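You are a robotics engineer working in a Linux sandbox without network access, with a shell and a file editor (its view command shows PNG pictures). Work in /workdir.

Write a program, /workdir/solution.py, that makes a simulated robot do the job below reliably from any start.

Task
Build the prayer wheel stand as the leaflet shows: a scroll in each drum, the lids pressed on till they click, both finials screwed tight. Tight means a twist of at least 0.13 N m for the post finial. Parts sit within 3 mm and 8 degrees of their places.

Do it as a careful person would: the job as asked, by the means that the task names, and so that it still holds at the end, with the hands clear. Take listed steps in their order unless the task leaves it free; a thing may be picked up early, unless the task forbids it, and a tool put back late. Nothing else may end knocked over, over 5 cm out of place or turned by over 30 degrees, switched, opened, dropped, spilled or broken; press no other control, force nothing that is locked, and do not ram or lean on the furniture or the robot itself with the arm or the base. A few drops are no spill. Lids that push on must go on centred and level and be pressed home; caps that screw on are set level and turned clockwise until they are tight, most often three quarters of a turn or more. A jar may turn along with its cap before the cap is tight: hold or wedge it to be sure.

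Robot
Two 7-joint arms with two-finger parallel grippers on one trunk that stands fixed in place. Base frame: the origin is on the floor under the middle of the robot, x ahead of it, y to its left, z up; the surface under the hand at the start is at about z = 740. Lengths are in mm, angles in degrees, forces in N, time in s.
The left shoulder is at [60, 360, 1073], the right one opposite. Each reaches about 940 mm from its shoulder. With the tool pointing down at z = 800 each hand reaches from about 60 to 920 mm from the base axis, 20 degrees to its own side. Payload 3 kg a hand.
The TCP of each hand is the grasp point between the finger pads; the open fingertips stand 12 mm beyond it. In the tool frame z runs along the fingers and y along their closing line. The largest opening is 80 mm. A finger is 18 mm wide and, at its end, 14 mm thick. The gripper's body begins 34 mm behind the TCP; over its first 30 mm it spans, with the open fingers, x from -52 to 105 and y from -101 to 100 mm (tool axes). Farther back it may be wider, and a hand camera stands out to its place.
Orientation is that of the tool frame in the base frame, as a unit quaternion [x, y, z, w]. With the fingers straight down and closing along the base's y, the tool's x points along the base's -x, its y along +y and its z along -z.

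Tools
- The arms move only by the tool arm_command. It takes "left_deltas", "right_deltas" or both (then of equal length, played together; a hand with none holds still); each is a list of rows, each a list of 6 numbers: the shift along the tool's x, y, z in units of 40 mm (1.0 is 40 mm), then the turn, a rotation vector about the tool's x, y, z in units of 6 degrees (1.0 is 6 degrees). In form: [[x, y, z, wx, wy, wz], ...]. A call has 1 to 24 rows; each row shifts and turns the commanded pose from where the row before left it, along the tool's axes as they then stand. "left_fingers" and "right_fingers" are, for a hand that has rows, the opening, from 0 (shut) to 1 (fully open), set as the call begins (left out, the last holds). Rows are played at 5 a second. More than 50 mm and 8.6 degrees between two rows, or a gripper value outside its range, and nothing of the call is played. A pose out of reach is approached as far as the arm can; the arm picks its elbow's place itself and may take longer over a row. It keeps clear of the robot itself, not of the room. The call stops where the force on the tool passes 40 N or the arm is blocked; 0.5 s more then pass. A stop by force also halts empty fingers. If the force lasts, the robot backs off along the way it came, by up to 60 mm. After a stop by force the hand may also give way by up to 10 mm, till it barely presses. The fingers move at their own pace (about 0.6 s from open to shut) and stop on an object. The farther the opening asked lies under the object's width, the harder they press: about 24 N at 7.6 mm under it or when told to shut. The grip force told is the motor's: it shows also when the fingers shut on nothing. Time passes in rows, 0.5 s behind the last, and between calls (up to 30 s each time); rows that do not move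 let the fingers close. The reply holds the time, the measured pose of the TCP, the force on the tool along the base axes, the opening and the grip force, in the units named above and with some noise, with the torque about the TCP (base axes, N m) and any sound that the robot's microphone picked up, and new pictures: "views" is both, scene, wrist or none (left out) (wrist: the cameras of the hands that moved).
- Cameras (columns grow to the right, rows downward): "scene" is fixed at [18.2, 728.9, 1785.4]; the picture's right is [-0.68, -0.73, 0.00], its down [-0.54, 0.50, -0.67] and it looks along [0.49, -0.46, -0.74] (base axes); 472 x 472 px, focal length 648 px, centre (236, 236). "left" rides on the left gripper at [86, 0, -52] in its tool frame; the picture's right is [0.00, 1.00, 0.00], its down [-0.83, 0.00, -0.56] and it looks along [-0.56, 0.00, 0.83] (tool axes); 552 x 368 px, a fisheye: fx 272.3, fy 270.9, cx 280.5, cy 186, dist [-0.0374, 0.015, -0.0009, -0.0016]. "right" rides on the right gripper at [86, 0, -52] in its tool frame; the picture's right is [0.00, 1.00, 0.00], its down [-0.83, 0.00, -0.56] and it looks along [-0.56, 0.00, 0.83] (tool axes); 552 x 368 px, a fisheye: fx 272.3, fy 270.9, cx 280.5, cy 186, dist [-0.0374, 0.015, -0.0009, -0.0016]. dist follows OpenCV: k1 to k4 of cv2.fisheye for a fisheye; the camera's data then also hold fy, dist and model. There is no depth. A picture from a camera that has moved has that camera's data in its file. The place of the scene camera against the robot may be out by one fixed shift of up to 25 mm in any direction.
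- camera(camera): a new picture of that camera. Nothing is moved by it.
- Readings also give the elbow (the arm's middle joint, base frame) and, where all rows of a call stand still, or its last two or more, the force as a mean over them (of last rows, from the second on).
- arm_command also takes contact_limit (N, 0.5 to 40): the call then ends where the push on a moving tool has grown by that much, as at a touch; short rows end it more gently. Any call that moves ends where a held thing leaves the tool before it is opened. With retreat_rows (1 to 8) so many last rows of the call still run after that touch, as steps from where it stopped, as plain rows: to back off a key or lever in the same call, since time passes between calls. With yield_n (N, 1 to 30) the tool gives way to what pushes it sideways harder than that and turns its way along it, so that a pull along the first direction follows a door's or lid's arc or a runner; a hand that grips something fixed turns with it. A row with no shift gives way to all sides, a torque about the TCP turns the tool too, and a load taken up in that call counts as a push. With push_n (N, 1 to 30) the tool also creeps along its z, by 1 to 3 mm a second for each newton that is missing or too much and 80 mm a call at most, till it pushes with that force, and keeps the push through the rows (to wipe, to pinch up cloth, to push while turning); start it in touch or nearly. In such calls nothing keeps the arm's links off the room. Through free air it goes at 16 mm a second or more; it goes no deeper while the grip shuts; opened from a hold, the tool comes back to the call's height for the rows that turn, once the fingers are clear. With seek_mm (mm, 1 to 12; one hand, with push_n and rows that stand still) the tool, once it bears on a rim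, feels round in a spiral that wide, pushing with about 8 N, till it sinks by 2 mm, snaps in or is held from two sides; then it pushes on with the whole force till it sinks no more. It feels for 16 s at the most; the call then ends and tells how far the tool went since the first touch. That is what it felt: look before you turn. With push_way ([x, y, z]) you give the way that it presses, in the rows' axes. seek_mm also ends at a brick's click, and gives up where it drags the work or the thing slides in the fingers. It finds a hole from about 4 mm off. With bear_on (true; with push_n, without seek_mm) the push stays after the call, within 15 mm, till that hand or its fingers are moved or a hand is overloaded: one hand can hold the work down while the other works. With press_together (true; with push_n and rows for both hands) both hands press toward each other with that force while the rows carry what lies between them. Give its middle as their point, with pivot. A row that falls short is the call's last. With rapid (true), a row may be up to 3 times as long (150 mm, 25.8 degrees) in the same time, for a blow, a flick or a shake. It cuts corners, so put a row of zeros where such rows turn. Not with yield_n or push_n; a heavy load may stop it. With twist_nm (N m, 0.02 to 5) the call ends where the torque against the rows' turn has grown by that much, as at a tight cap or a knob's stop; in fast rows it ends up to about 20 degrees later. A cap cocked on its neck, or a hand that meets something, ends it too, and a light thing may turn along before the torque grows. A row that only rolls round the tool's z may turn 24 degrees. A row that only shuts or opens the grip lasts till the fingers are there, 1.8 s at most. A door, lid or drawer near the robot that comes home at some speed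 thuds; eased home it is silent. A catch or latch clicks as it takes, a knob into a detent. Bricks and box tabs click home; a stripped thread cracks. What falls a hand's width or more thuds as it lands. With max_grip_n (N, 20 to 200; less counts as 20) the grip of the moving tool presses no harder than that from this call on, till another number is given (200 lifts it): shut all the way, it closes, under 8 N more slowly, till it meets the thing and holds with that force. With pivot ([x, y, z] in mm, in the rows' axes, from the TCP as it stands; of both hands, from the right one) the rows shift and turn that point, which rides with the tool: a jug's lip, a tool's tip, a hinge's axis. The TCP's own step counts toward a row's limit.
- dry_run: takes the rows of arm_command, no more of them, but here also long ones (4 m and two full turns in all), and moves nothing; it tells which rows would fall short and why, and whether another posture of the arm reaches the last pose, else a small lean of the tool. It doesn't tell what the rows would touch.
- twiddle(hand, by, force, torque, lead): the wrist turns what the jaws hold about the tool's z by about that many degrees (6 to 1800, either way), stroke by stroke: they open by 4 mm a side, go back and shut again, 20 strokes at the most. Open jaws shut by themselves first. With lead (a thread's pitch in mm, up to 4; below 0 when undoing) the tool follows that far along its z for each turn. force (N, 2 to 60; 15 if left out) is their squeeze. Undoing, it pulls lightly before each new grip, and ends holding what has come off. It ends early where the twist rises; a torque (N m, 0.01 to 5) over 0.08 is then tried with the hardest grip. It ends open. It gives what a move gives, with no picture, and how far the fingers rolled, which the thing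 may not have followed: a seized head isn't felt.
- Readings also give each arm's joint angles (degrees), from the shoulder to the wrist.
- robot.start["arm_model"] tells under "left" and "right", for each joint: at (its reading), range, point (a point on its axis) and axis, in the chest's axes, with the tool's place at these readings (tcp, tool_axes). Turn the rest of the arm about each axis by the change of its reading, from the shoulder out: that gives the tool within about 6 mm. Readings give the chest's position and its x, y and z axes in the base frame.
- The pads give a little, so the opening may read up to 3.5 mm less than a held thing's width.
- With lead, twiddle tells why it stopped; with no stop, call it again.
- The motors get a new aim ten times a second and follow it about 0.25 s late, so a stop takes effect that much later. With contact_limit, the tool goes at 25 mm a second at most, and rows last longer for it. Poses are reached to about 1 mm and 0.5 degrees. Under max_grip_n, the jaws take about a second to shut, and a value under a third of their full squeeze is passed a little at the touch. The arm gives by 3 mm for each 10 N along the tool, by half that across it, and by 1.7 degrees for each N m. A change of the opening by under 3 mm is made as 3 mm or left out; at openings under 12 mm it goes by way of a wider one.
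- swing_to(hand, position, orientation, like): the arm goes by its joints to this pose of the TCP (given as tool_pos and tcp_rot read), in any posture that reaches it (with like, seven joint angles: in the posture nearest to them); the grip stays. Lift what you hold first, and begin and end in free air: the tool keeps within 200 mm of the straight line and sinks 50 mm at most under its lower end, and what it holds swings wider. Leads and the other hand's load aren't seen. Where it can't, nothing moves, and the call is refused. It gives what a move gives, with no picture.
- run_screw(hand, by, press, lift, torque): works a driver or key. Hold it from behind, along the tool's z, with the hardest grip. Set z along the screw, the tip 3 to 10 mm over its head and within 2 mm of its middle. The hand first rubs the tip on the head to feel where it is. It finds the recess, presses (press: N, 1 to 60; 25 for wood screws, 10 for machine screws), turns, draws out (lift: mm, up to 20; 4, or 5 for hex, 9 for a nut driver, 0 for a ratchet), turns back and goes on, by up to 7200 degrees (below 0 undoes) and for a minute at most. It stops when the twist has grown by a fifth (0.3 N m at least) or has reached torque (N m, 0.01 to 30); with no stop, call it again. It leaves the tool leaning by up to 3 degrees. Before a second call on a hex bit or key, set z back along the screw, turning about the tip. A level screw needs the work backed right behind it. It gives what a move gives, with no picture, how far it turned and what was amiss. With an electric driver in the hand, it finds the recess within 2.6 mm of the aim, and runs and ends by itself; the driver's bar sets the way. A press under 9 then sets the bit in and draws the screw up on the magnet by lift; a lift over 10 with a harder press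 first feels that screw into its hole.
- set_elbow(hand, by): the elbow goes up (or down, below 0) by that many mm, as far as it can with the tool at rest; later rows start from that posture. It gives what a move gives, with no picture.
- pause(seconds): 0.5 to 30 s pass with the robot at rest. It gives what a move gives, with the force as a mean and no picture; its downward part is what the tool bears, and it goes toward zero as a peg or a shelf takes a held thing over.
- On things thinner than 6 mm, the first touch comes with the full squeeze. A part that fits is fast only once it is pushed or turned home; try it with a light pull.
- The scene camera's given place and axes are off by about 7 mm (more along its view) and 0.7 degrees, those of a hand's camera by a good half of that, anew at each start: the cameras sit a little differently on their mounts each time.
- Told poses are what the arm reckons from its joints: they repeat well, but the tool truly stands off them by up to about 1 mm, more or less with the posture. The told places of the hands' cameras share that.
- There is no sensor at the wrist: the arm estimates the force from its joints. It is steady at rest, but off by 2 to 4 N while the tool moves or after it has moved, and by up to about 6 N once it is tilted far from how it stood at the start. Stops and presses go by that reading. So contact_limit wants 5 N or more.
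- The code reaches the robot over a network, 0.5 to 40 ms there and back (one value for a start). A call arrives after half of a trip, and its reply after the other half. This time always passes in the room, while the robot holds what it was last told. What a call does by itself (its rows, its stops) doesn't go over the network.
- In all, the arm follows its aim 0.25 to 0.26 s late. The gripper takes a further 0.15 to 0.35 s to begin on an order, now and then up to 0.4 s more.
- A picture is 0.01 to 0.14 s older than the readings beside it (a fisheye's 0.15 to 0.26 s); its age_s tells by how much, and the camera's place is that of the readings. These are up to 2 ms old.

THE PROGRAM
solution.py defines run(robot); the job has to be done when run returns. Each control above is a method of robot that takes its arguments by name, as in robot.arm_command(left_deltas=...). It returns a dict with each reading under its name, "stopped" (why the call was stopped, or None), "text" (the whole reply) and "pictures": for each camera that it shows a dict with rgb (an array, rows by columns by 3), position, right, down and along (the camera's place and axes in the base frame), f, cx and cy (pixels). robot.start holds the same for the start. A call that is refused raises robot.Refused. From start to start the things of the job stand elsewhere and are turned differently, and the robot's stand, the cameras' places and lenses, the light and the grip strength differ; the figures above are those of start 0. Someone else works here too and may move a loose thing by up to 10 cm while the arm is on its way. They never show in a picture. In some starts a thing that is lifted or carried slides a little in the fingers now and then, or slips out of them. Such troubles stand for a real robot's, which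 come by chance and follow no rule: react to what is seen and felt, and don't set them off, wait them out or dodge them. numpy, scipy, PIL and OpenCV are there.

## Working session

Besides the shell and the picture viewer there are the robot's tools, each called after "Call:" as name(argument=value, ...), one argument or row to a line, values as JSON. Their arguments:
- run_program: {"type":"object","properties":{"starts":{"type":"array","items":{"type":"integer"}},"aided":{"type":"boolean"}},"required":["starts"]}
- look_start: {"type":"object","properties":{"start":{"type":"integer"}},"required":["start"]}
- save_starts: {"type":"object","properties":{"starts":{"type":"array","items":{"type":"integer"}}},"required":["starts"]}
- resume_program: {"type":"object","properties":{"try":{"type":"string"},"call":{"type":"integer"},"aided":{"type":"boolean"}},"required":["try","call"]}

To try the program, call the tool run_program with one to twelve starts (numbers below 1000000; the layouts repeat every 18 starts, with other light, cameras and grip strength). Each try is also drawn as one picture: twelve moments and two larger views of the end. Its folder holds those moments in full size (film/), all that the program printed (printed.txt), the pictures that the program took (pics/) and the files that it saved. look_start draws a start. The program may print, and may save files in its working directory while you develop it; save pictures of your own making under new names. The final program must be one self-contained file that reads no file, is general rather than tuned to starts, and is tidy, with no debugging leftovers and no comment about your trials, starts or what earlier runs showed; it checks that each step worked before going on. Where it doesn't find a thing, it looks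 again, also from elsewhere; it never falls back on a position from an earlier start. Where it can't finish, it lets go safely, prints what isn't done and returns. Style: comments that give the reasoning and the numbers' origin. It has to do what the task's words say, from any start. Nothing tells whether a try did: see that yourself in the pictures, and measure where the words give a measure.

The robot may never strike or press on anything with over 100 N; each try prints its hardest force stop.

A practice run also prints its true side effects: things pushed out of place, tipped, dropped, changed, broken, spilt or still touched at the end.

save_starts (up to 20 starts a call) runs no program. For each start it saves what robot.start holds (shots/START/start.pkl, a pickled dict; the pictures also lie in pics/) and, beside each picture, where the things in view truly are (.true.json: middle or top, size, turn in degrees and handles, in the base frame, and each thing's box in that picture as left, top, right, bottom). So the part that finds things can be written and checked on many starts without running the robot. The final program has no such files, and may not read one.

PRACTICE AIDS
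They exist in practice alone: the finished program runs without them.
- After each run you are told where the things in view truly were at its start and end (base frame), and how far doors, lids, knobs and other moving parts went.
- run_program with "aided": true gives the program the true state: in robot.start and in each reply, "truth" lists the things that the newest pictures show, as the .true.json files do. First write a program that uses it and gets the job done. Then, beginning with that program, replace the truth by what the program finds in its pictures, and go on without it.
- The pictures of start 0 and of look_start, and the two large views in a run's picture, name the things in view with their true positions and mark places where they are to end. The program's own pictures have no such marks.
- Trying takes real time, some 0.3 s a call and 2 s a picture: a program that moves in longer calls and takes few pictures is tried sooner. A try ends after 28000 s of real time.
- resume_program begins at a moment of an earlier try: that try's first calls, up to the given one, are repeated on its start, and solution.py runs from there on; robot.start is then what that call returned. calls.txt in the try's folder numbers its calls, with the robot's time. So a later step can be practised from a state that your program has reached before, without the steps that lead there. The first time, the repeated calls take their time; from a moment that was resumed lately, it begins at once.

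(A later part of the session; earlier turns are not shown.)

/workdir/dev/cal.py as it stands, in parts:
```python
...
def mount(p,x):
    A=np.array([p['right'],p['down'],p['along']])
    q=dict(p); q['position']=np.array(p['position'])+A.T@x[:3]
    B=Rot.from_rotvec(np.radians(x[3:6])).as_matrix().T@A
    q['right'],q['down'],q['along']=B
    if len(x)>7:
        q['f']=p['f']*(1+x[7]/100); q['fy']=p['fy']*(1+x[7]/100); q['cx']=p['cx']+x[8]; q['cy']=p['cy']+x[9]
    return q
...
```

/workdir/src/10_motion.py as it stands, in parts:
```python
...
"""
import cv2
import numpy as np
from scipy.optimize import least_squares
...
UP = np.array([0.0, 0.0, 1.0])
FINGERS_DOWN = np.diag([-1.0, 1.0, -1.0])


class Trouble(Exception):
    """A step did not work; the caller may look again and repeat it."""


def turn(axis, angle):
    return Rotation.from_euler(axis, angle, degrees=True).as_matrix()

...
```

Call:
run_program(
  starts=[1,4,7,8,10,13,14,16],
  aided=true,
)

```text
start 1: the program ran to its end; ended at 126 s after 72 calls; force stops 0; side effects: none; picture: runs/009_start1/film.png
truly, at the start (base frame, mm): shell bearing ring middle [781.0, 358.0, 744.0], turned -9.0 degrees; blue prayer drum middle [551.0, 554.0, 765.0], turned 93.0 degrees; mantra scroll middle [837.0, 485.0, 760.0], turned 58.0 degrees; shell bearing ring middle [805.0, 135.0, 744.0], turned 143.0 degrees; red prayer drum middle [707.0, 620.0, 765.0], turned 154.0 degrees; mantra scroll middle [541.0, 462.0, 760.0], turned 25.0 degrees; shell bearing ring middle [752.0, -76.0, 744.0], turned -15.0 degrees; green prayer drum middle [702.0, 507.0, 765.0], turned 49.0 degrees; mantra scroll middle [881.0, 577.0, 760.0], turned 56.0 degrees; top beam middle [600.0, 223.0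, 747.0], turned -88.0 degrees; drum lid middle [678.0, 11.0, 753.0], turned 10.0 degrees; drum lid middle [799.0, 17.0, 753.0], turned 171.0 degrees; drum lid middle [641.0, -168.0, 753.0], turned 64.0 degrees; post finial middle [548.0, -20.0, 753.0], turned 25.0 degrees; post finial middle [753.0, -186.0, 753.0], turned -80.0 degrees; wheel stand base middle [700.0, 250.0, 805.0], turned -90.0 degrees
truly, at the end (base frame, mm): shell bearing ring middle [781.0, 358.0, 744.0], turned -9.0 degrees; blue prayer drum middle [551.0, 554.0, 765.0], turned 93.0 degrees; mantra scroll middle [837.0, 485.0, 760.0], turned 58.0 degrees; shell bearing ring middle [805.0, 135.0, 744.0], turned 143.0 degrees; red prayer drum middle [707.0, 620.0, 765.0], turned 154.0 degrees; mantra scroll middle [541.0, 462.0, 760.0], turned 25.0 degrees; shell bearing ring middle [752.0, -76.0, 744.0], turned -15.0 degrees; green prayer drum middle [702.0, 507.0, 765.0], turned 49.0 degrees; mantra scroll middle [881.0, 577.0, 760.0], turned 56.0 degrees; top beam middle [600.0, 223.0, 747.0], turned -88.0 degrees; drum lid middle [678.0, 11.0, 753.0], turned 10.0 degrees; drum lid middle [799.0, 17.0, 753.0], turned 171.0 degrees; drum lid middle [641.0, -168.0, 753.0], turned 64.0 degrees; post finial middle [548.0, -20.0, 753.0], turned 25.0 degrees; post finial middle [753.0, -186.0, 753.0], turned -80.0 degrees; wheel stand base middle [700.0, 250.0, 805.0], turned -90.0 degrees

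start 4: the program ran to its end; ended at 128 s after 73 calls; force stops 0; side effects: none; picture: runs/009_start4/film.png
truly, at the start (base frame, mm): shell bearing ring middle [831.0, 225.0, 744.0], turned 177.0 degrees; blue prayer drum middle [676.0, 499.0, 765.0], turned -171.0 degrees; mantra scroll middle [604.0, 605.0, 760.0], turned -132.0 degrees; shell bearing ring middle [840.0, -25.0, 744.0], turned 112.0 degrees; red prayer drum middle [799.0, 532.0, 765.0], turned -129.0 degrees; mantra scroll middle [761.0, 635.0, 760.0], turned 56.0 degrees; shell bearing ring middle [828.0, -126.0, 744.0], turned -93.0 degrees; green prayer drum middle [559.0, 373.0, 765.0], turned 96.0 degrees; mantra scroll middle [826.0, 434.0, 760.0], turned -177.0 degrees; top beam middle [634.0, 218.0, 747.0], turned -92.0 degrees; drum lid middle [550.0, 204.0, 753.0], turned -175.0 degrees; drum lid middle [699.0, -39.0, 753.0], turned -73.0 degrees; drum lid middle [652.0, -151.0, 753.0], turned 124.0 degrees; post finial middle [557.0, 62.0, 753.0], turned -70.0 degrees; post finial middle [790.0, -187.0, 753.0], turned -33.0 degrees; wheel stand base middle [750.0, 200.0, 805.0], turned -90.0 degrees
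truly, at the end (base frame, mm): shell bearing ring middle [831.0, 225.0, 744.0], turned 177.0 degrees; blue prayer drum middle [676.0, 499.0, 765.0], turned -171.0 degrees; mantra scroll middle [604.0, 605.0, 760.0], turned -132.0 degrees; shell bearing ring middle [840.0, -25.0, 744.0], turned 112.0 degrees; red prayer drum middle [799.0, 532.0, 765.0], turned -129.0 degrees; mantra scroll middle [761.0, 635.0, 760.0], turned 56.0 degrees; shell bearing ring middle [828.0, -126.0, 744.0], turned -93.0 degrees; green prayer drum middle [559.0, 373.0, 765.0], turned 96.0 degrees; mantra scroll middle [826.0, 434.0, 760.0], turned -177.0 degrees; top beam middle [634.0, 218.0, 747.0], turned -92.0 degrees; drum lid middle [550.0, 204.0, 753.0], turned -175.0 degrees; drum lid middle [699.0, -39.0, 753.0], turned -73.0 degrees; drum lid middle [652.0, -151.0, 753.0], turned 124.0 degrees; post finial middle [557.0, 62.0, 753.0], turned -70.0 degrees; post finial middle [790.0, -187.0, 753.0], turned -33.0 degrees

start 7: the program ran to its end; ended at 127 s after 72 calls; force stops 0; side effects: none; picture: runs/009_start7/film.png
truly, at the start (base frame, mm): shell bearing ring middle [568.0, 145.0, 744.0], turned 24.0 degrees; blue prayer drum middle [852.0, 343.0, 765.0], turned 128.0 degrees; mantra scroll middle [706.0, 441.0, 760.0], turned 19.0 degrees; shell bearing ring middle [811.0, -200.0, 744.0], turned 91.0 degrees; red prayer drum middle [703.0, 309.0, 765.0], turned -92.0 degrees; mantra scroll middle [793.0, 485.0, 760.0], turned -125.0 degrees; shell bearing ring middle [863.0, -208.0, 744.0], turned 47.0 degrees; green prayer drum middle [583.0, 324.0, 765.0], turned 46.0 degrees; mantra scroll middle [839.0, 255.0, 760.0], turned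 85.0 degrees; top beam middle [643.0, 97.0, 747.0], turned 97.0 degrees; drum lid middle [580.0, -217.0, 753.0], turned -155.0 degrees; drum lid middle [569.0, -121.0, 753.0], turned 130.0 degrees; drum lid middle [744.0, -183.0, 753.0], turned -16.0 degrees; post finial middle [851.0, 3.0, 753.0], turned -73.0 degrees; post finial middle [607.0, -328.0, 753.0], turned -149.0 degrees; wheel stand base middle [750.0, 100.0, 805.0], turned -90.0 degrees
truly, at the end (base frame, mm): shell bearing ring middle [568.0, 145.0, 744.0], turned 24.0 degrees; blue prayer drum middle [852.0, 343.0, 765.0], turned 128.0 degrees; mantra scroll middle [706.0, 441.0, 760.0], turned 19.0 degrees; shell bearing ring middle [811.0, -200.0, 744.0], turned 91.0 degrees; red prayer drum middle [703.0, 309.0, 765.0], turned -92.0 degrees; mantra scroll middle [793.0, 485.0, 760.0], turned -125.0 degrees; green prayer drum middle [583.0, 324.0, 765.0], turned 46.0 degrees; mantra scroll middle [839.0, 255.0, 760.0], turned 85.0 degrees; top beam middle [643.0, 97.0, 747.0], turned 97.0 degrees; drum lid middle [580.0, -217.0, 753.0], turned -155.0 degrees; drum lid middle [569.0, -121.0, 753.0], turned 130.0 degrees; drum lid middle [744.0, -183.0, 753.0], turned -16.0 degrees; post finial middle [851.0, 3.0, 753.0], turned -73.0 degrees; post finial middle [607.0, -328.0, 753.0], turned -149.0 degrees

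start 8: the program ran to its end; ended at 133 s after 72 calls; force stops 0; side effects: none; picture: runs/009_start8/film.png
truly, at the start (base frame, mm): shell bearing ring middle [738.0, -61.0, 744.0], turned -19.0 degrees; blue prayer drum middle [603.0, 316.0, 765.0], turned -93.0 degrees; mantra scroll middle [825.0, 224.0, 760.0], turned 48.0 degrees; shell bearing ring middle [720.0, -13.0, 744.0], turned -43.0 degrees; red prayer drum middle [591.0, 673.0, 765.0], turned 91.0 degrees; mantra scroll middle [738.0, 517.0, 760.0], turned 150.0 degrees; shell bearing ring middle [668.0, 0.0, 744.0], turned 129.0 degrees; green prayer drum middle [585.0, 520.0, 765.0], turned -18.0 degrees; mantra scroll middle [906.0, 594.0, 760.0], turned 9.0 degrees; top beam middle [510.0, 262.0, 747.0], turned -87.0 degrees; drum lid middle [600.0, 178.0, 753.0], turned -174.0 degrees; drum lid middle [558.0, -80.0, 753.0], turned 94.0 degrees; drum lid middle [720.0, -195.0, 753.0], turned -145.0 degrees; post finial middle [788.0, -23.0, 753.0], turned -83.0 degrees; post finial middle [687.0, -101.0, 753.0], turned -63.0 degrees; wheel stand base middle [700.0, 200.0, 805.0], turned -90.0 degrees
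truly, at the end (base frame, mm): shell bearing ring middle [738.0, -61.0, 744.0], turned -19.0 degrees; blue prayer drum middle [603.0, 316.0, 765.0], turned -93.0 degrees; mantra scroll middle [825.0, 224.0, 760.0], turned 48.0 degrees; shell bearing ring middle [720.0, -13.0, 744.0], turned -43.0 degrees; red prayer drum middle [591.0, 673.0, 765.0], turned 91.0 degrees; mantra scroll middle [738.0, 517.0, 760.0], turned 150.0 degrees; shell bearing ring middle [668.0, 0.0, 744.0], turned 129.0 degrees; green prayer drum middle [585.0, 520.0, 765.0], turned -18.0 degrees; mantra scroll middle [906.0, 594.0, 760.0], turned 9.0 degrees; top beam middle [510.0, 262.0, 747.0], turned -87.0 degrees; drum lid middle [600.0, 178.0, 753.0], turned -174.0 degrees; drum lid middle [558.0, -80.0, 753.0], turned 94.0 degrees; drum lid middle [720.0, -195.0, 753.0], turned -145.0 degrees; post finial middle [788.0, -23.0, 753.0], turned -83.0 degrees; post finial middle [687.0, -101.0, 753.0], turned -63.0 degrees; wheel stand base middle [700.0, 200.0, 805.0], turned -90.0 degrees

start 10: the program ran to its end; ended at 126 s after 73 calls; force stops 0; side effects: none; picture: runs/009_start10/film.png
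truly, at the start (base frame, mm): shell bearing ring middle [564.0, 14.0, 744.0], turned 178.0 degrees; blue prayer drum middle [794.0, 472.0, 765.0], turned 48.0 degrees; mantra scroll middle [698.0, 482.0, 760.0], turned 85.0 degrees; shell bearing ring middle [683.0, -342.0, 744.0], turned -88.0 degrees; red prayer drum middle [634.0, 564.0, 765.0], turned -78.0 degrees; mantra scroll middle [757.0, 139.0, 760.0], turned -107.0 degrees; shell bearing ring middle [790.0, -283.0, 744.0], turned -12.0 degrees; green prayer drum middle [492.0, 19.0, 765.0], turned -163.0 degrees; mantra scroll middle [528.0, 482.0, 760.0], turned 151.0 degrees; top beam middle [550.0, 223.0, 747.0], turned -93.0 degrees; drum lid middle [580.0, -155.0, 753.0], turned 10.0 degrees; drum lid middle [557.0, -243.0, 753.0], turned -37.0 degrees; drum lid middle [665.0, -452.0, 753.0], turned -88.0 degrees; post finial middle [523.0, -330.0, 753.0], turned -173.0 degrees; post finial middle [459.0, -315.0, 753.0], turned -109.0 degrees; wheel stand base middle [650.0, 50.0, 805.0], turned -90.0 degrees
truly, at the end (base frame, mm): shell bearing ring middle [564.0, 14.0, 744.0], turned 178.0 degrees; blue prayer drum middle [794.0, 472.0, 765.0], turned 48.0 degrees; mantra scroll middle [698.0, 482.0, 760.0], turned 85.0 degrees; shell bearing ring middle [683.0, -342.0, 744.0], turned -88.0 degrees; red prayer drum middle [634.0, 564.0, 765.0], turned -78.0 degrees; mantra scroll middle [757.0, 139.0, 760.0], turned -107.0 degrees; shell bearing ring middle [790.0, -283.0, 744.0], turned -12.0 degrees; green prayer drum middle [492.0, 19.0, 765.0], turned -163.0 degrees; mantra scroll middle [528.0, 482.0, 760.0], turned 151.0 degrees; top beam middle [550.0, 223.0, 747.0], turned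 -93.0 degrees; drum lid middle [580.0, -155.0, 753.0], turned 10.0 degrees; drum lid middle [557.0, -243.0, 753.0], turned -37.0 degrees; drum lid middle [665.0, -452.0, 753.0], turned -88.0 degrees; post finial middle [523.0, -330.0, 753.0], turned -173.0 degrees; post finial middle [459.0, -315.0, 753.0], turned -109.0 degrees

start 13: the program ran to its end; ended at 127 s after 72 calls; force stops 0; side effects: none; picture: runs/009_start13/film.png
truly, at the start (base frame, mm): shell bearing ring middle [565.0, 295.0, 744.0], turned -66.0 degrees; blue prayer drum middle [814.0, 640.0, 765.0], turned -30.0 degrees; mantra scroll middle [866.0, 418.0, 760.0], turned 112.0 degrees; shell bearing ring middle [802.0, -201.0, 744.0], turned -125.0 degrees; red prayer drum middle [713.0, 630.0, 765.0], turned 6.0 degrees; mantra scroll middle [578.0, 702.0, 760.0], turned 165.0 degrees; shell bearing ring middle [846.0, -211.0, 744.0], turned 70.0 degrees; green prayer drum middle [586.0, 515.0, 765.0], turned -179.0 degrees; mantra scroll middle [792.0, 535.0, 760.0], turned 42.0 degrees; top beam middle [635.0, 124.0, 747.0], turned 91.0 degrees; drum lid middle [868.0, -52.0, 753.0], turned -77.0 degrees; drum lid middle [570.0, -216.0, 753.0], turned -108.0 degrees; drum lid middle [582.0, -73.0, 753.0], turned 95.0 degrees; post finial middle [837.0, 322.0, 753.0], turned 128.0 degrees; post finial middle [706.0, 11.0, 753.0], turned 38.0 degrees; wheel stand base middle [750.0, 250.0, 805.0], turned -90.0 degrees
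truly, at the end (base frame, mm): shell bearing ring middle [565.0, 295.0, 744.0], turned -66.0 degrees; blue prayer drum middle [814.0, 640.0, 765.0], turned -30.0 degrees; mantra scroll middle [866.0, 418.0, 760.0], turned 112.0 degrees; red prayer drum middle [713.0, 630.0, 765.0], turned 6.0 degrees; mantra scroll middle [578.0, 702.0, 760.0], turned 165.0 degrees; shell bearing ring middle [846.0, -211.0, 744.0], turned 70.0 degrees; green prayer drum middle [586.0, 515.0, 765.0], turned -179.0 degrees; mantra scroll middle [792.0, 535.0, 760.0], turned 42.0 degrees; top beam middle [635.0, 124.0, 747.0], turned 91.0 degrees; drum lid middle [868.0, -52.0, 753.0], turned -77.0 degrees; drum lid middle [570.0, -216.0, 753.0], turned -108.0 degrees; drum lid middle [582.0, -73.0, 753.0], turned 95.0 degrees; post finial middle [837.0, 322.0, 753.0], turned 128.0 degrees; post finial middle [706.0, 11.0, 753.0], turned 38.0 degrees; wheel stand base middle [750.0, 250.0, 805.0], turned -90.0 degrees

start 14: the program ran to its end; ended at 125 s after 72 calls; force stops 0; side effects: none; picture: runs/009_start14/film.png
truly, at the start (base frame, mm): shell bearing ring middle [740.0, -112.0, 744.0], turned 78.0 degrees; blue prayer drum middle [513.0, 596.0, 765.0], turned 35.0 degrees; mantra scroll middle [642.0, 341.0, 760.0], turned 126.0 degrees; shell bearing ring middle [698.0, -228.0, 744.0], turned 111.0 degrees; red prayer drum middle [639.0, 526.0, 765.0], turned -27.0 degrees; mantra scroll middle [478.0, 270.0, 760.0], turned 175.0 degrees; shell bearing ring middle [715.0, -162.0, 744.0], turned -12.0 degrees; green prayer drum middle [766.0, 106.0, 765.0], turned 169.0 degrees; mantra scroll middle [788.0, 501.0, 760.0], turned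 -136.0 degrees; top beam middle [564.0, 57.0, 747.0], turned 92.0 degrees; drum lid middle [609.0, -166.0, 753.0], turned 67.0 degrees; drum lid middle [484.0, -102.0, 753.0], turned 154.0 degrees; drum lid middle [560.0, -385.0, 753.0], turned -156.0 degrees; post finial middle [490.0, -251.0, 753.0], turned 173.0 degrees; post finial middle [648.0, -242.0, 753.0], turned -93.0 degrees; wheel stand base middle [650.0, 100.0, 805.0], turned -90.0 degrees
truly, at the end (base frame, mm): shell bearing ring middle [740.0, -112.0, 744.0], turned 78.0 degrees; mantra scroll middle [642.0, 341.0, 760.0], turned 126.0 degrees; shell bearing ring middle [698.0, -228.0, 744.0], turned 111.0 degrees; red prayer drum middle [639.0, 526.0, 765.0], turned -27.0 degrees; mantra scroll middle [478.0, 270.0, 760.0], turned 175.0 degrees; shell bearing ring middle [715.0, -162.0, 744.0], turned -12.0 degrees; green prayer drum middle [766.0, 106.0, 765.0], turned 169.0 degrees; mantra scroll middle [788.0, 501.0, 760.0], turned -136.0 degrees; top beam middle [564.0, 57.0, 747.0], turned 92.0 degrees; drum lid middle [609.0, -166.0, 753.0], turned 67.0 degrees; drum lid middle [484.0, -102.0, 753.0], turned 154.0 degrees; drum lid middle [560.0, -385.0, 753.0], turned -156.0 degrees; post finial middle [490.0, -251.0, 753.0], turned 173.0 degrees; post finial middle [648.0, -242.0, 753.0], turned -93.0 degrees

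start 16: the program ran to its end; ended at 129 s after 70 calls; force stops 0; side effects: none; picture: runs/009_start16/film.png
truly, at the start (base frame, mm): shell bearing ring middle [557.0, -44.0, 744.0], turned 36.0 degrees; blue prayer drum middle [778.0, 524.0, 765.0], turned 135.0 degrees; mantra scroll middle [817.0, 307.0, 760.0], turned 95.0 degrees; shell bearing ring middle [577.0, -181.0, 744.0], turned -135.0 degrees; red prayer drum middle [699.0, 432.0, 765.0], turned 158.0 degrees; mantra scroll middle [478.0, 340.0, 760.0], turned -92.0 degrees; shell bearing ring middle [463.0, -221.0, 744.0], turned 131.0 degrees; green prayer drum middle [577.0, 475.0, 765.0], turned -113.0 degrees; mantra scroll middle [715.0, 324.0, 760.0], turned 8.0 degrees; top beam middle [524.0, 134.0, 747.0], turned -94.0 degrees; drum lid middle [425.0, -3.0, 753.0], turned -162.0 degrees; drum lid middle [570.0, -110.0, 753.0], turned -6.0 degrees; drum lid middle [650.0, -225.0, 753.0], turned 154.0 degrees; post finial middle [781.0, 167.0, 753.0], turned -87.0 degrees; post finial middle [746.0, -93.0, 753.0], turned 89.0 degrees; wheel stand base middle [650.0, 100.0, 805.0], turned -90.0 degrees
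truly, at the end (base frame, mm): shell bearing ring middle [557.0, -44.0, 744.0], turned 36.0 degrees; blue prayer drum middle [778.0, 524.0, 765.0], turned 135.0 degrees; mantra scroll middle [817.0, 307.0, 760.0], turned 95.0 degrees; shell bearing ring middle [577.0, -181.0, 744.0], turned -135.0 degrees; red prayer drum middle [699.0, 432.0, 765.0], turned 158.0 degrees; mantra scroll middle [478.0, 340.0, 760.0], turned -92.0 degrees; shell bearing ring middle [463.0, -221.0, 744.0], turned 131.0 degrees; green prayer drum middle [577.0, 475.0, 765.0], turned -113.0 degrees; mantra scroll middle [715.0, 324.0, 760.0], turned 8.0 degrees; top beam middle [524.0, 134.0, 747.0], turned -94.0 degrees; drum lid middle [425.0, -3.0, 753.0], turned -162.0 degrees; drum lid middle [570.0, -110.0, 753.0], turned -6.0 degrees; drum lid middle [650.0, -225.0, 753.0], turned 154.0 degrees; post finial middle [781.0, 167.0, 753.0], turned -87.0 degrees; post finial middle [746.0, -93.0, 753.0], turned 89.0 degrees
```

```bash
cd /workdir; cat > src/20_view.py <<'E'


# ---------------------------------------------------------------- pictures

class View:
    """A fisheye picture with its camera, corrected by the hand's measured mount."""

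    def __init__(self, picture, mount):
        self.picture = picture
        told = np.array([picture["right"], picture["down"], picture["along"]], float)
        self.origin = np.array(picture["position"], float) + mount[:3] @ told
        self.axes = Rotation.from_rotvec(mount[3:6], degrees=True).as_matrix().T @ told
        self.focal = np.array([picture["f"], picture["fy"]])
        self.centre = np.array([picture["cx"], picture["cy"]])
        self.lens = np.r_[np.array(picture["dist"])[::-1], 1.0]
        # The told tool pose follows from the told camera, with finer digits than the quaternion.
        self.tool = told.T @ CAMERA_AXES
        self.tcp = np.array(picture["position"], float) - self.tool @ CAMERA_PLACE

    def project(self, points):
        local = (points - self.origin) @ self.axes.T
        radius = np.hypot(local[..., 0], local[..., 1])
        angle = np.minimum(np.arctan2(radius, local[..., 2]), 1.5)
        scale = angle * np.polyval(self.lens, angle ** 2) / np.maximum(radius, 1e-9)
        return self.centre + self.focal * local[..., :2] * scale[..., None]

    def cast(self, pixels, z):
        """Where the rays of these pixels meet the level z."""
        flat = (pixels - self.centre) / self.focal
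        bent = np.maximum(np.linalg.norm(flat, axis=-1), 1e-9)
        angle = bent
        for _ in range(6):
            angle = bent / np.polyval(self.lens, angle ** 2)
        rays = np.concatenate([flat * (np.sin(angle) / bent)[..., None], np.cos(angle)[..., None]], -1) @ self.axes
        return self.origin + rays * ((z - self.origin[2]) / np.minimum(rays[..., 2], -1e-3))[..., None]

    @cached_property
    def rgb(self):
        return np.asarray(self.picture["rgb"], np.float32)

    @cached_property
    def lit(self):
        """Inside the lens's circle, clear of the frame and of the gripper's body at the bottom."""
        v, u = np.indices(self.rgb.shape[:2])
        du, dv = u - self.centre[0], v - self.centre[1]
        return (np.hypot(du, dv) < 272) & (v > 1) & (dv < 178 - (du / 42) ** 2) & (u > 1) & (u < u.max() - 1)

    @cached_property
    def tone(self):
        """Logs of red/green, green/blue and brightness, each counted from the table's wood.

        The wood is the commonest colour near (0.25, 0.42), so it takes out cast and exposure."""
        logs = np.log(cv2.GaussianBlur(self.rgb, (0, 0), 0.7) + 6)
        tone = logs @ np.float32([[1, 0, 0.3], [-1, 1, 0.5], [0, -1, 0.2]])
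        upper = tone[:260:3, ::3][self.lit[:260:3, ::3]]
        wood = np.array([0.25, 0.42])
        for window in (0.25, 0.15, 0.08, 0.08):
            near = upper[np.abs(upper[:, :2] - wood).max(1) < window]
            wood = np.median(near[:, :2], axis=0) if len(near) else wood
        return tone - np.float32([*wood, np.median(near[:, 2]) if len(near) else 5.0])

    def read(self, image, pixels):
        """The image's values at these pixels, and 0 outside it."""
        flat = pixels.astype(np.float32).reshape(-1, pixels.shape[-2] if pixels.ndim > 2 else 1, 2)
        values = cv2.remap(np.asarray(image, np.float32), flat, None, cv2.INTER_LINEAR)
        return values.reshape(pixels.shape[:-1] + image.shape[2:])

    def clear(self, opening):
        """The pixels that show the room and not the fingers at this opening."""
        hidden = np.zeros(self.rgb.shape[:2], np.uint8)
        for side in (1, -1):
            for block in FINGER_BLOCKS:
                corners = block * [1, side, 1] + [0, side * opening / 2, 0]
                outline = cv2.convexHull(self.project(self.tcp + corners @ self.tool.T).astype(np.float32))
                cv2.fillConvexPoly(hidden, np.round(outline).astype(np.int32), 1)
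        return self.lit & (cv2.dilate(hidden, np.ones((5, 5))) == 0)
E
cat > src/15_const.py <<'E'
E
python3 - <<'E'
import re
s=open('/workdir/src/10_motion.py').read()
s=s.replace('import cv2\n','from functools import cached_property\n\nimport cv2\n')
s=s.replace('''FINGERS_DOWN = np.diag([-1.0, 1.0, -1.0])
''','''FINGERS_DOWN = np.diag([-1.0, 1.0, -1.0])
# A hand camera's told place and axes (right, down, along) in the tool frame.
CAMERA_PLACE = np.array([86.0, 0.0, -52.0])
CAMERA_AXES = np.array([[0.0, 1.0, 0.0], [-0.8278, 0.0, -0.561], [-0.561, 0.0, 0.8278]])
# Corners of a finger's tip and shank, y counted from the pad's face, as one hand sees the other.
FINGER_BLOCKS = [np.array([[x, y, z] for z, half, *faces in levels for x in (-half, half) for y in faces], float)
                 for levels in (((12, 9.5, -0.5, 14), (-7, 10, -0.5, 14)),
                                ((-7, 10, 6, 14), (-22, 11, 13, 25), (-36, 11, 12, 27)))]
''')
open('/workdir/src/10_motion.py','w').write(s)
E
rm src/15_const.py
cat > dev/lib.py <<'E'
import glob,pickle,sys,time
exec(''.join(open(f).read() for f in sorted(glob.glob('/workdir/src/[0-8]*.py'))))
np.set_printoptions(suppress=True,linewidth=160,precision=2)
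SETS={int(d.split('start')[1]):d for d in glob.glob('/workdir/runs/00[89]_start*')}
def load(s):
    L=pickle.load(open((SETS[s] if isinstance(s,int) else s)+'/log.pkl','rb'))
    T={}
    for l in L:
        for t in l[3].get('truth',[]): T[(t['name'],tuple(t['centre']))]=t
    return L,list(T.values())
def sheet(ims,nc,name='dev/m.png'):
    ims=[np.clip(i,0,255).astype(np.uint8) for i in ims]
    ims=[np.dstack([i]*3) if i.ndim==2 else i for i in ims]
    while len(ims)%nc: ims.append(ims[0]*0)
    cv2.imwrite('/workdir/'+name,np.vstack([np.hstack(ims[i:i+nc]) for i in range(0,len(ims),nc)])[...,::-1])
E
cat > dev/t6.py <<'E'
exec(open('dev/lib.py').read())
ims=[]
for s,k in ((11,0),(14,4),(13,13),(8,1)):
    L,T=load(s)
    v=View(L[k][2],np.zeros(6)); h=L[k][1]
    print(v.tcp,L[k][3][h+'_tool_pos'],Rotation.from_matrix(v.tool.T@Rotation.from_quat(L[k][3][h+'_tcp_rot']).as_matrix()).as_rotvec(degrees=True))
    t=v.tone
    ims+= [v.rgb*(0.4+0.6*v.clear(80)[...,None]),128+t[...,0]*250,128+t[...,1]*200]
sheet(ims,3)
# exact told mount in tool frame
A=[];P=[]
for s in SETS:
    L,T=load(s)
    for l in L:
        M=Rotation.from_quat(l[3][l[1]+'_tcp_rot']).as_matrix(); p=l[2]
        A.append(np.array([p['right'],p['down'],p['along']])@M); P.append((p['position']-np.array(l[3][l[1]+'_tool_pos']))@M)
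    print(s,np.mean(P[-30:],0),np.mean(A[-30:],0).ravel().round(4).tolist(),p['f'],p['cx'],p['cy'])
E
python3 dev/t6.py
```

```text
[589.23 130.42 990.09] [589.7, 130.9, 989.3] [0.1  0.14 0.09]
[599.35 400.28 971.05] [600.0, 400.8, 970.3] [ 0.06 -0.05 -0.02]
[ 600.03 -200.42  970.04] [599.8, -200.1, 969.3] [0.08 0.02 0.03]
[699.41 300.03 961.17] [700.0, 299.9, 960.0] [ 0.02  0.06 -0.03]
13 [ 86.32  -0.71 -52.69] [0.0005, 1.0, -0.0008, -0.8272, -0.0, -0.5619, -0.5618, 0.001, 0.8273] 272.3 280.5 186.0
0 [ 86.23  -0.64 -52.7 ] [0.0, 1.0, -0.0003, -0.8276, -0.0002, -0.5613, -0.5613, 0.0003, 0.8276] 272.3 280.5 186.0
8 [ 86.24  -0.68 -52.65] [-0.0001, 1.0, 0.0001, -0.8267, -0.0, -0.5626, -0.5626, -0.0002, 0.8267] 272.3 280.5 186.0
7 [ 86.22  -0.7  -52.75] [-0.0003, 1.0, -0.0002, -0.8264, -0.0003, -0.5631, -0.5631, 0.0, 0.8264] 272.3 280.5 186.0
1 [ 86.21  -0.64 -52.7 ] [0.0001, 1.0, 0.0007, -0.8272, 0.0005, -0.5619, -0.5619, -0.0005, 0.8272] 272.3 280.5 186.0
16 [ 86.26  -0.71 -52.69] [0.0004, 1.0, 0.0007, -0.8268, 0.0007, -0.5625, -0.5625, -0.0004, 0.8268] 272.3 280.5 186.0
11 [ 86.24  -0.71 -52.74] [0.0005, 1.0, -0.0018, -0.8267, -0.0006, -0.5627, -0.5627, 0.0018, 0.8267] 272.3 280.5 186.0
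4 [ 86.18  -0.6  -52.72] [-0.0002, 1.0, 0.0, -0.827, -0.0002, -0.5622, -0.5622, -0.0001, 0.827] 272.3 280.5 186.0
10 [ 86.15  -0.62 -52.71] [-0.0011, 1.0, 0.0001, -0.8269, -0.0008, -0.5623, -0.5623, -0.0007, 0.8269] 272.3 280.5 186.0
14 [ 86.19  -0.66 -52.7 ] [-0.0001, 1.0, -0.0011, -0.8279, -0.0008, -0.5609, -0.5609, 0.0008, 0.8279] 272.3 280.5 186.0
```

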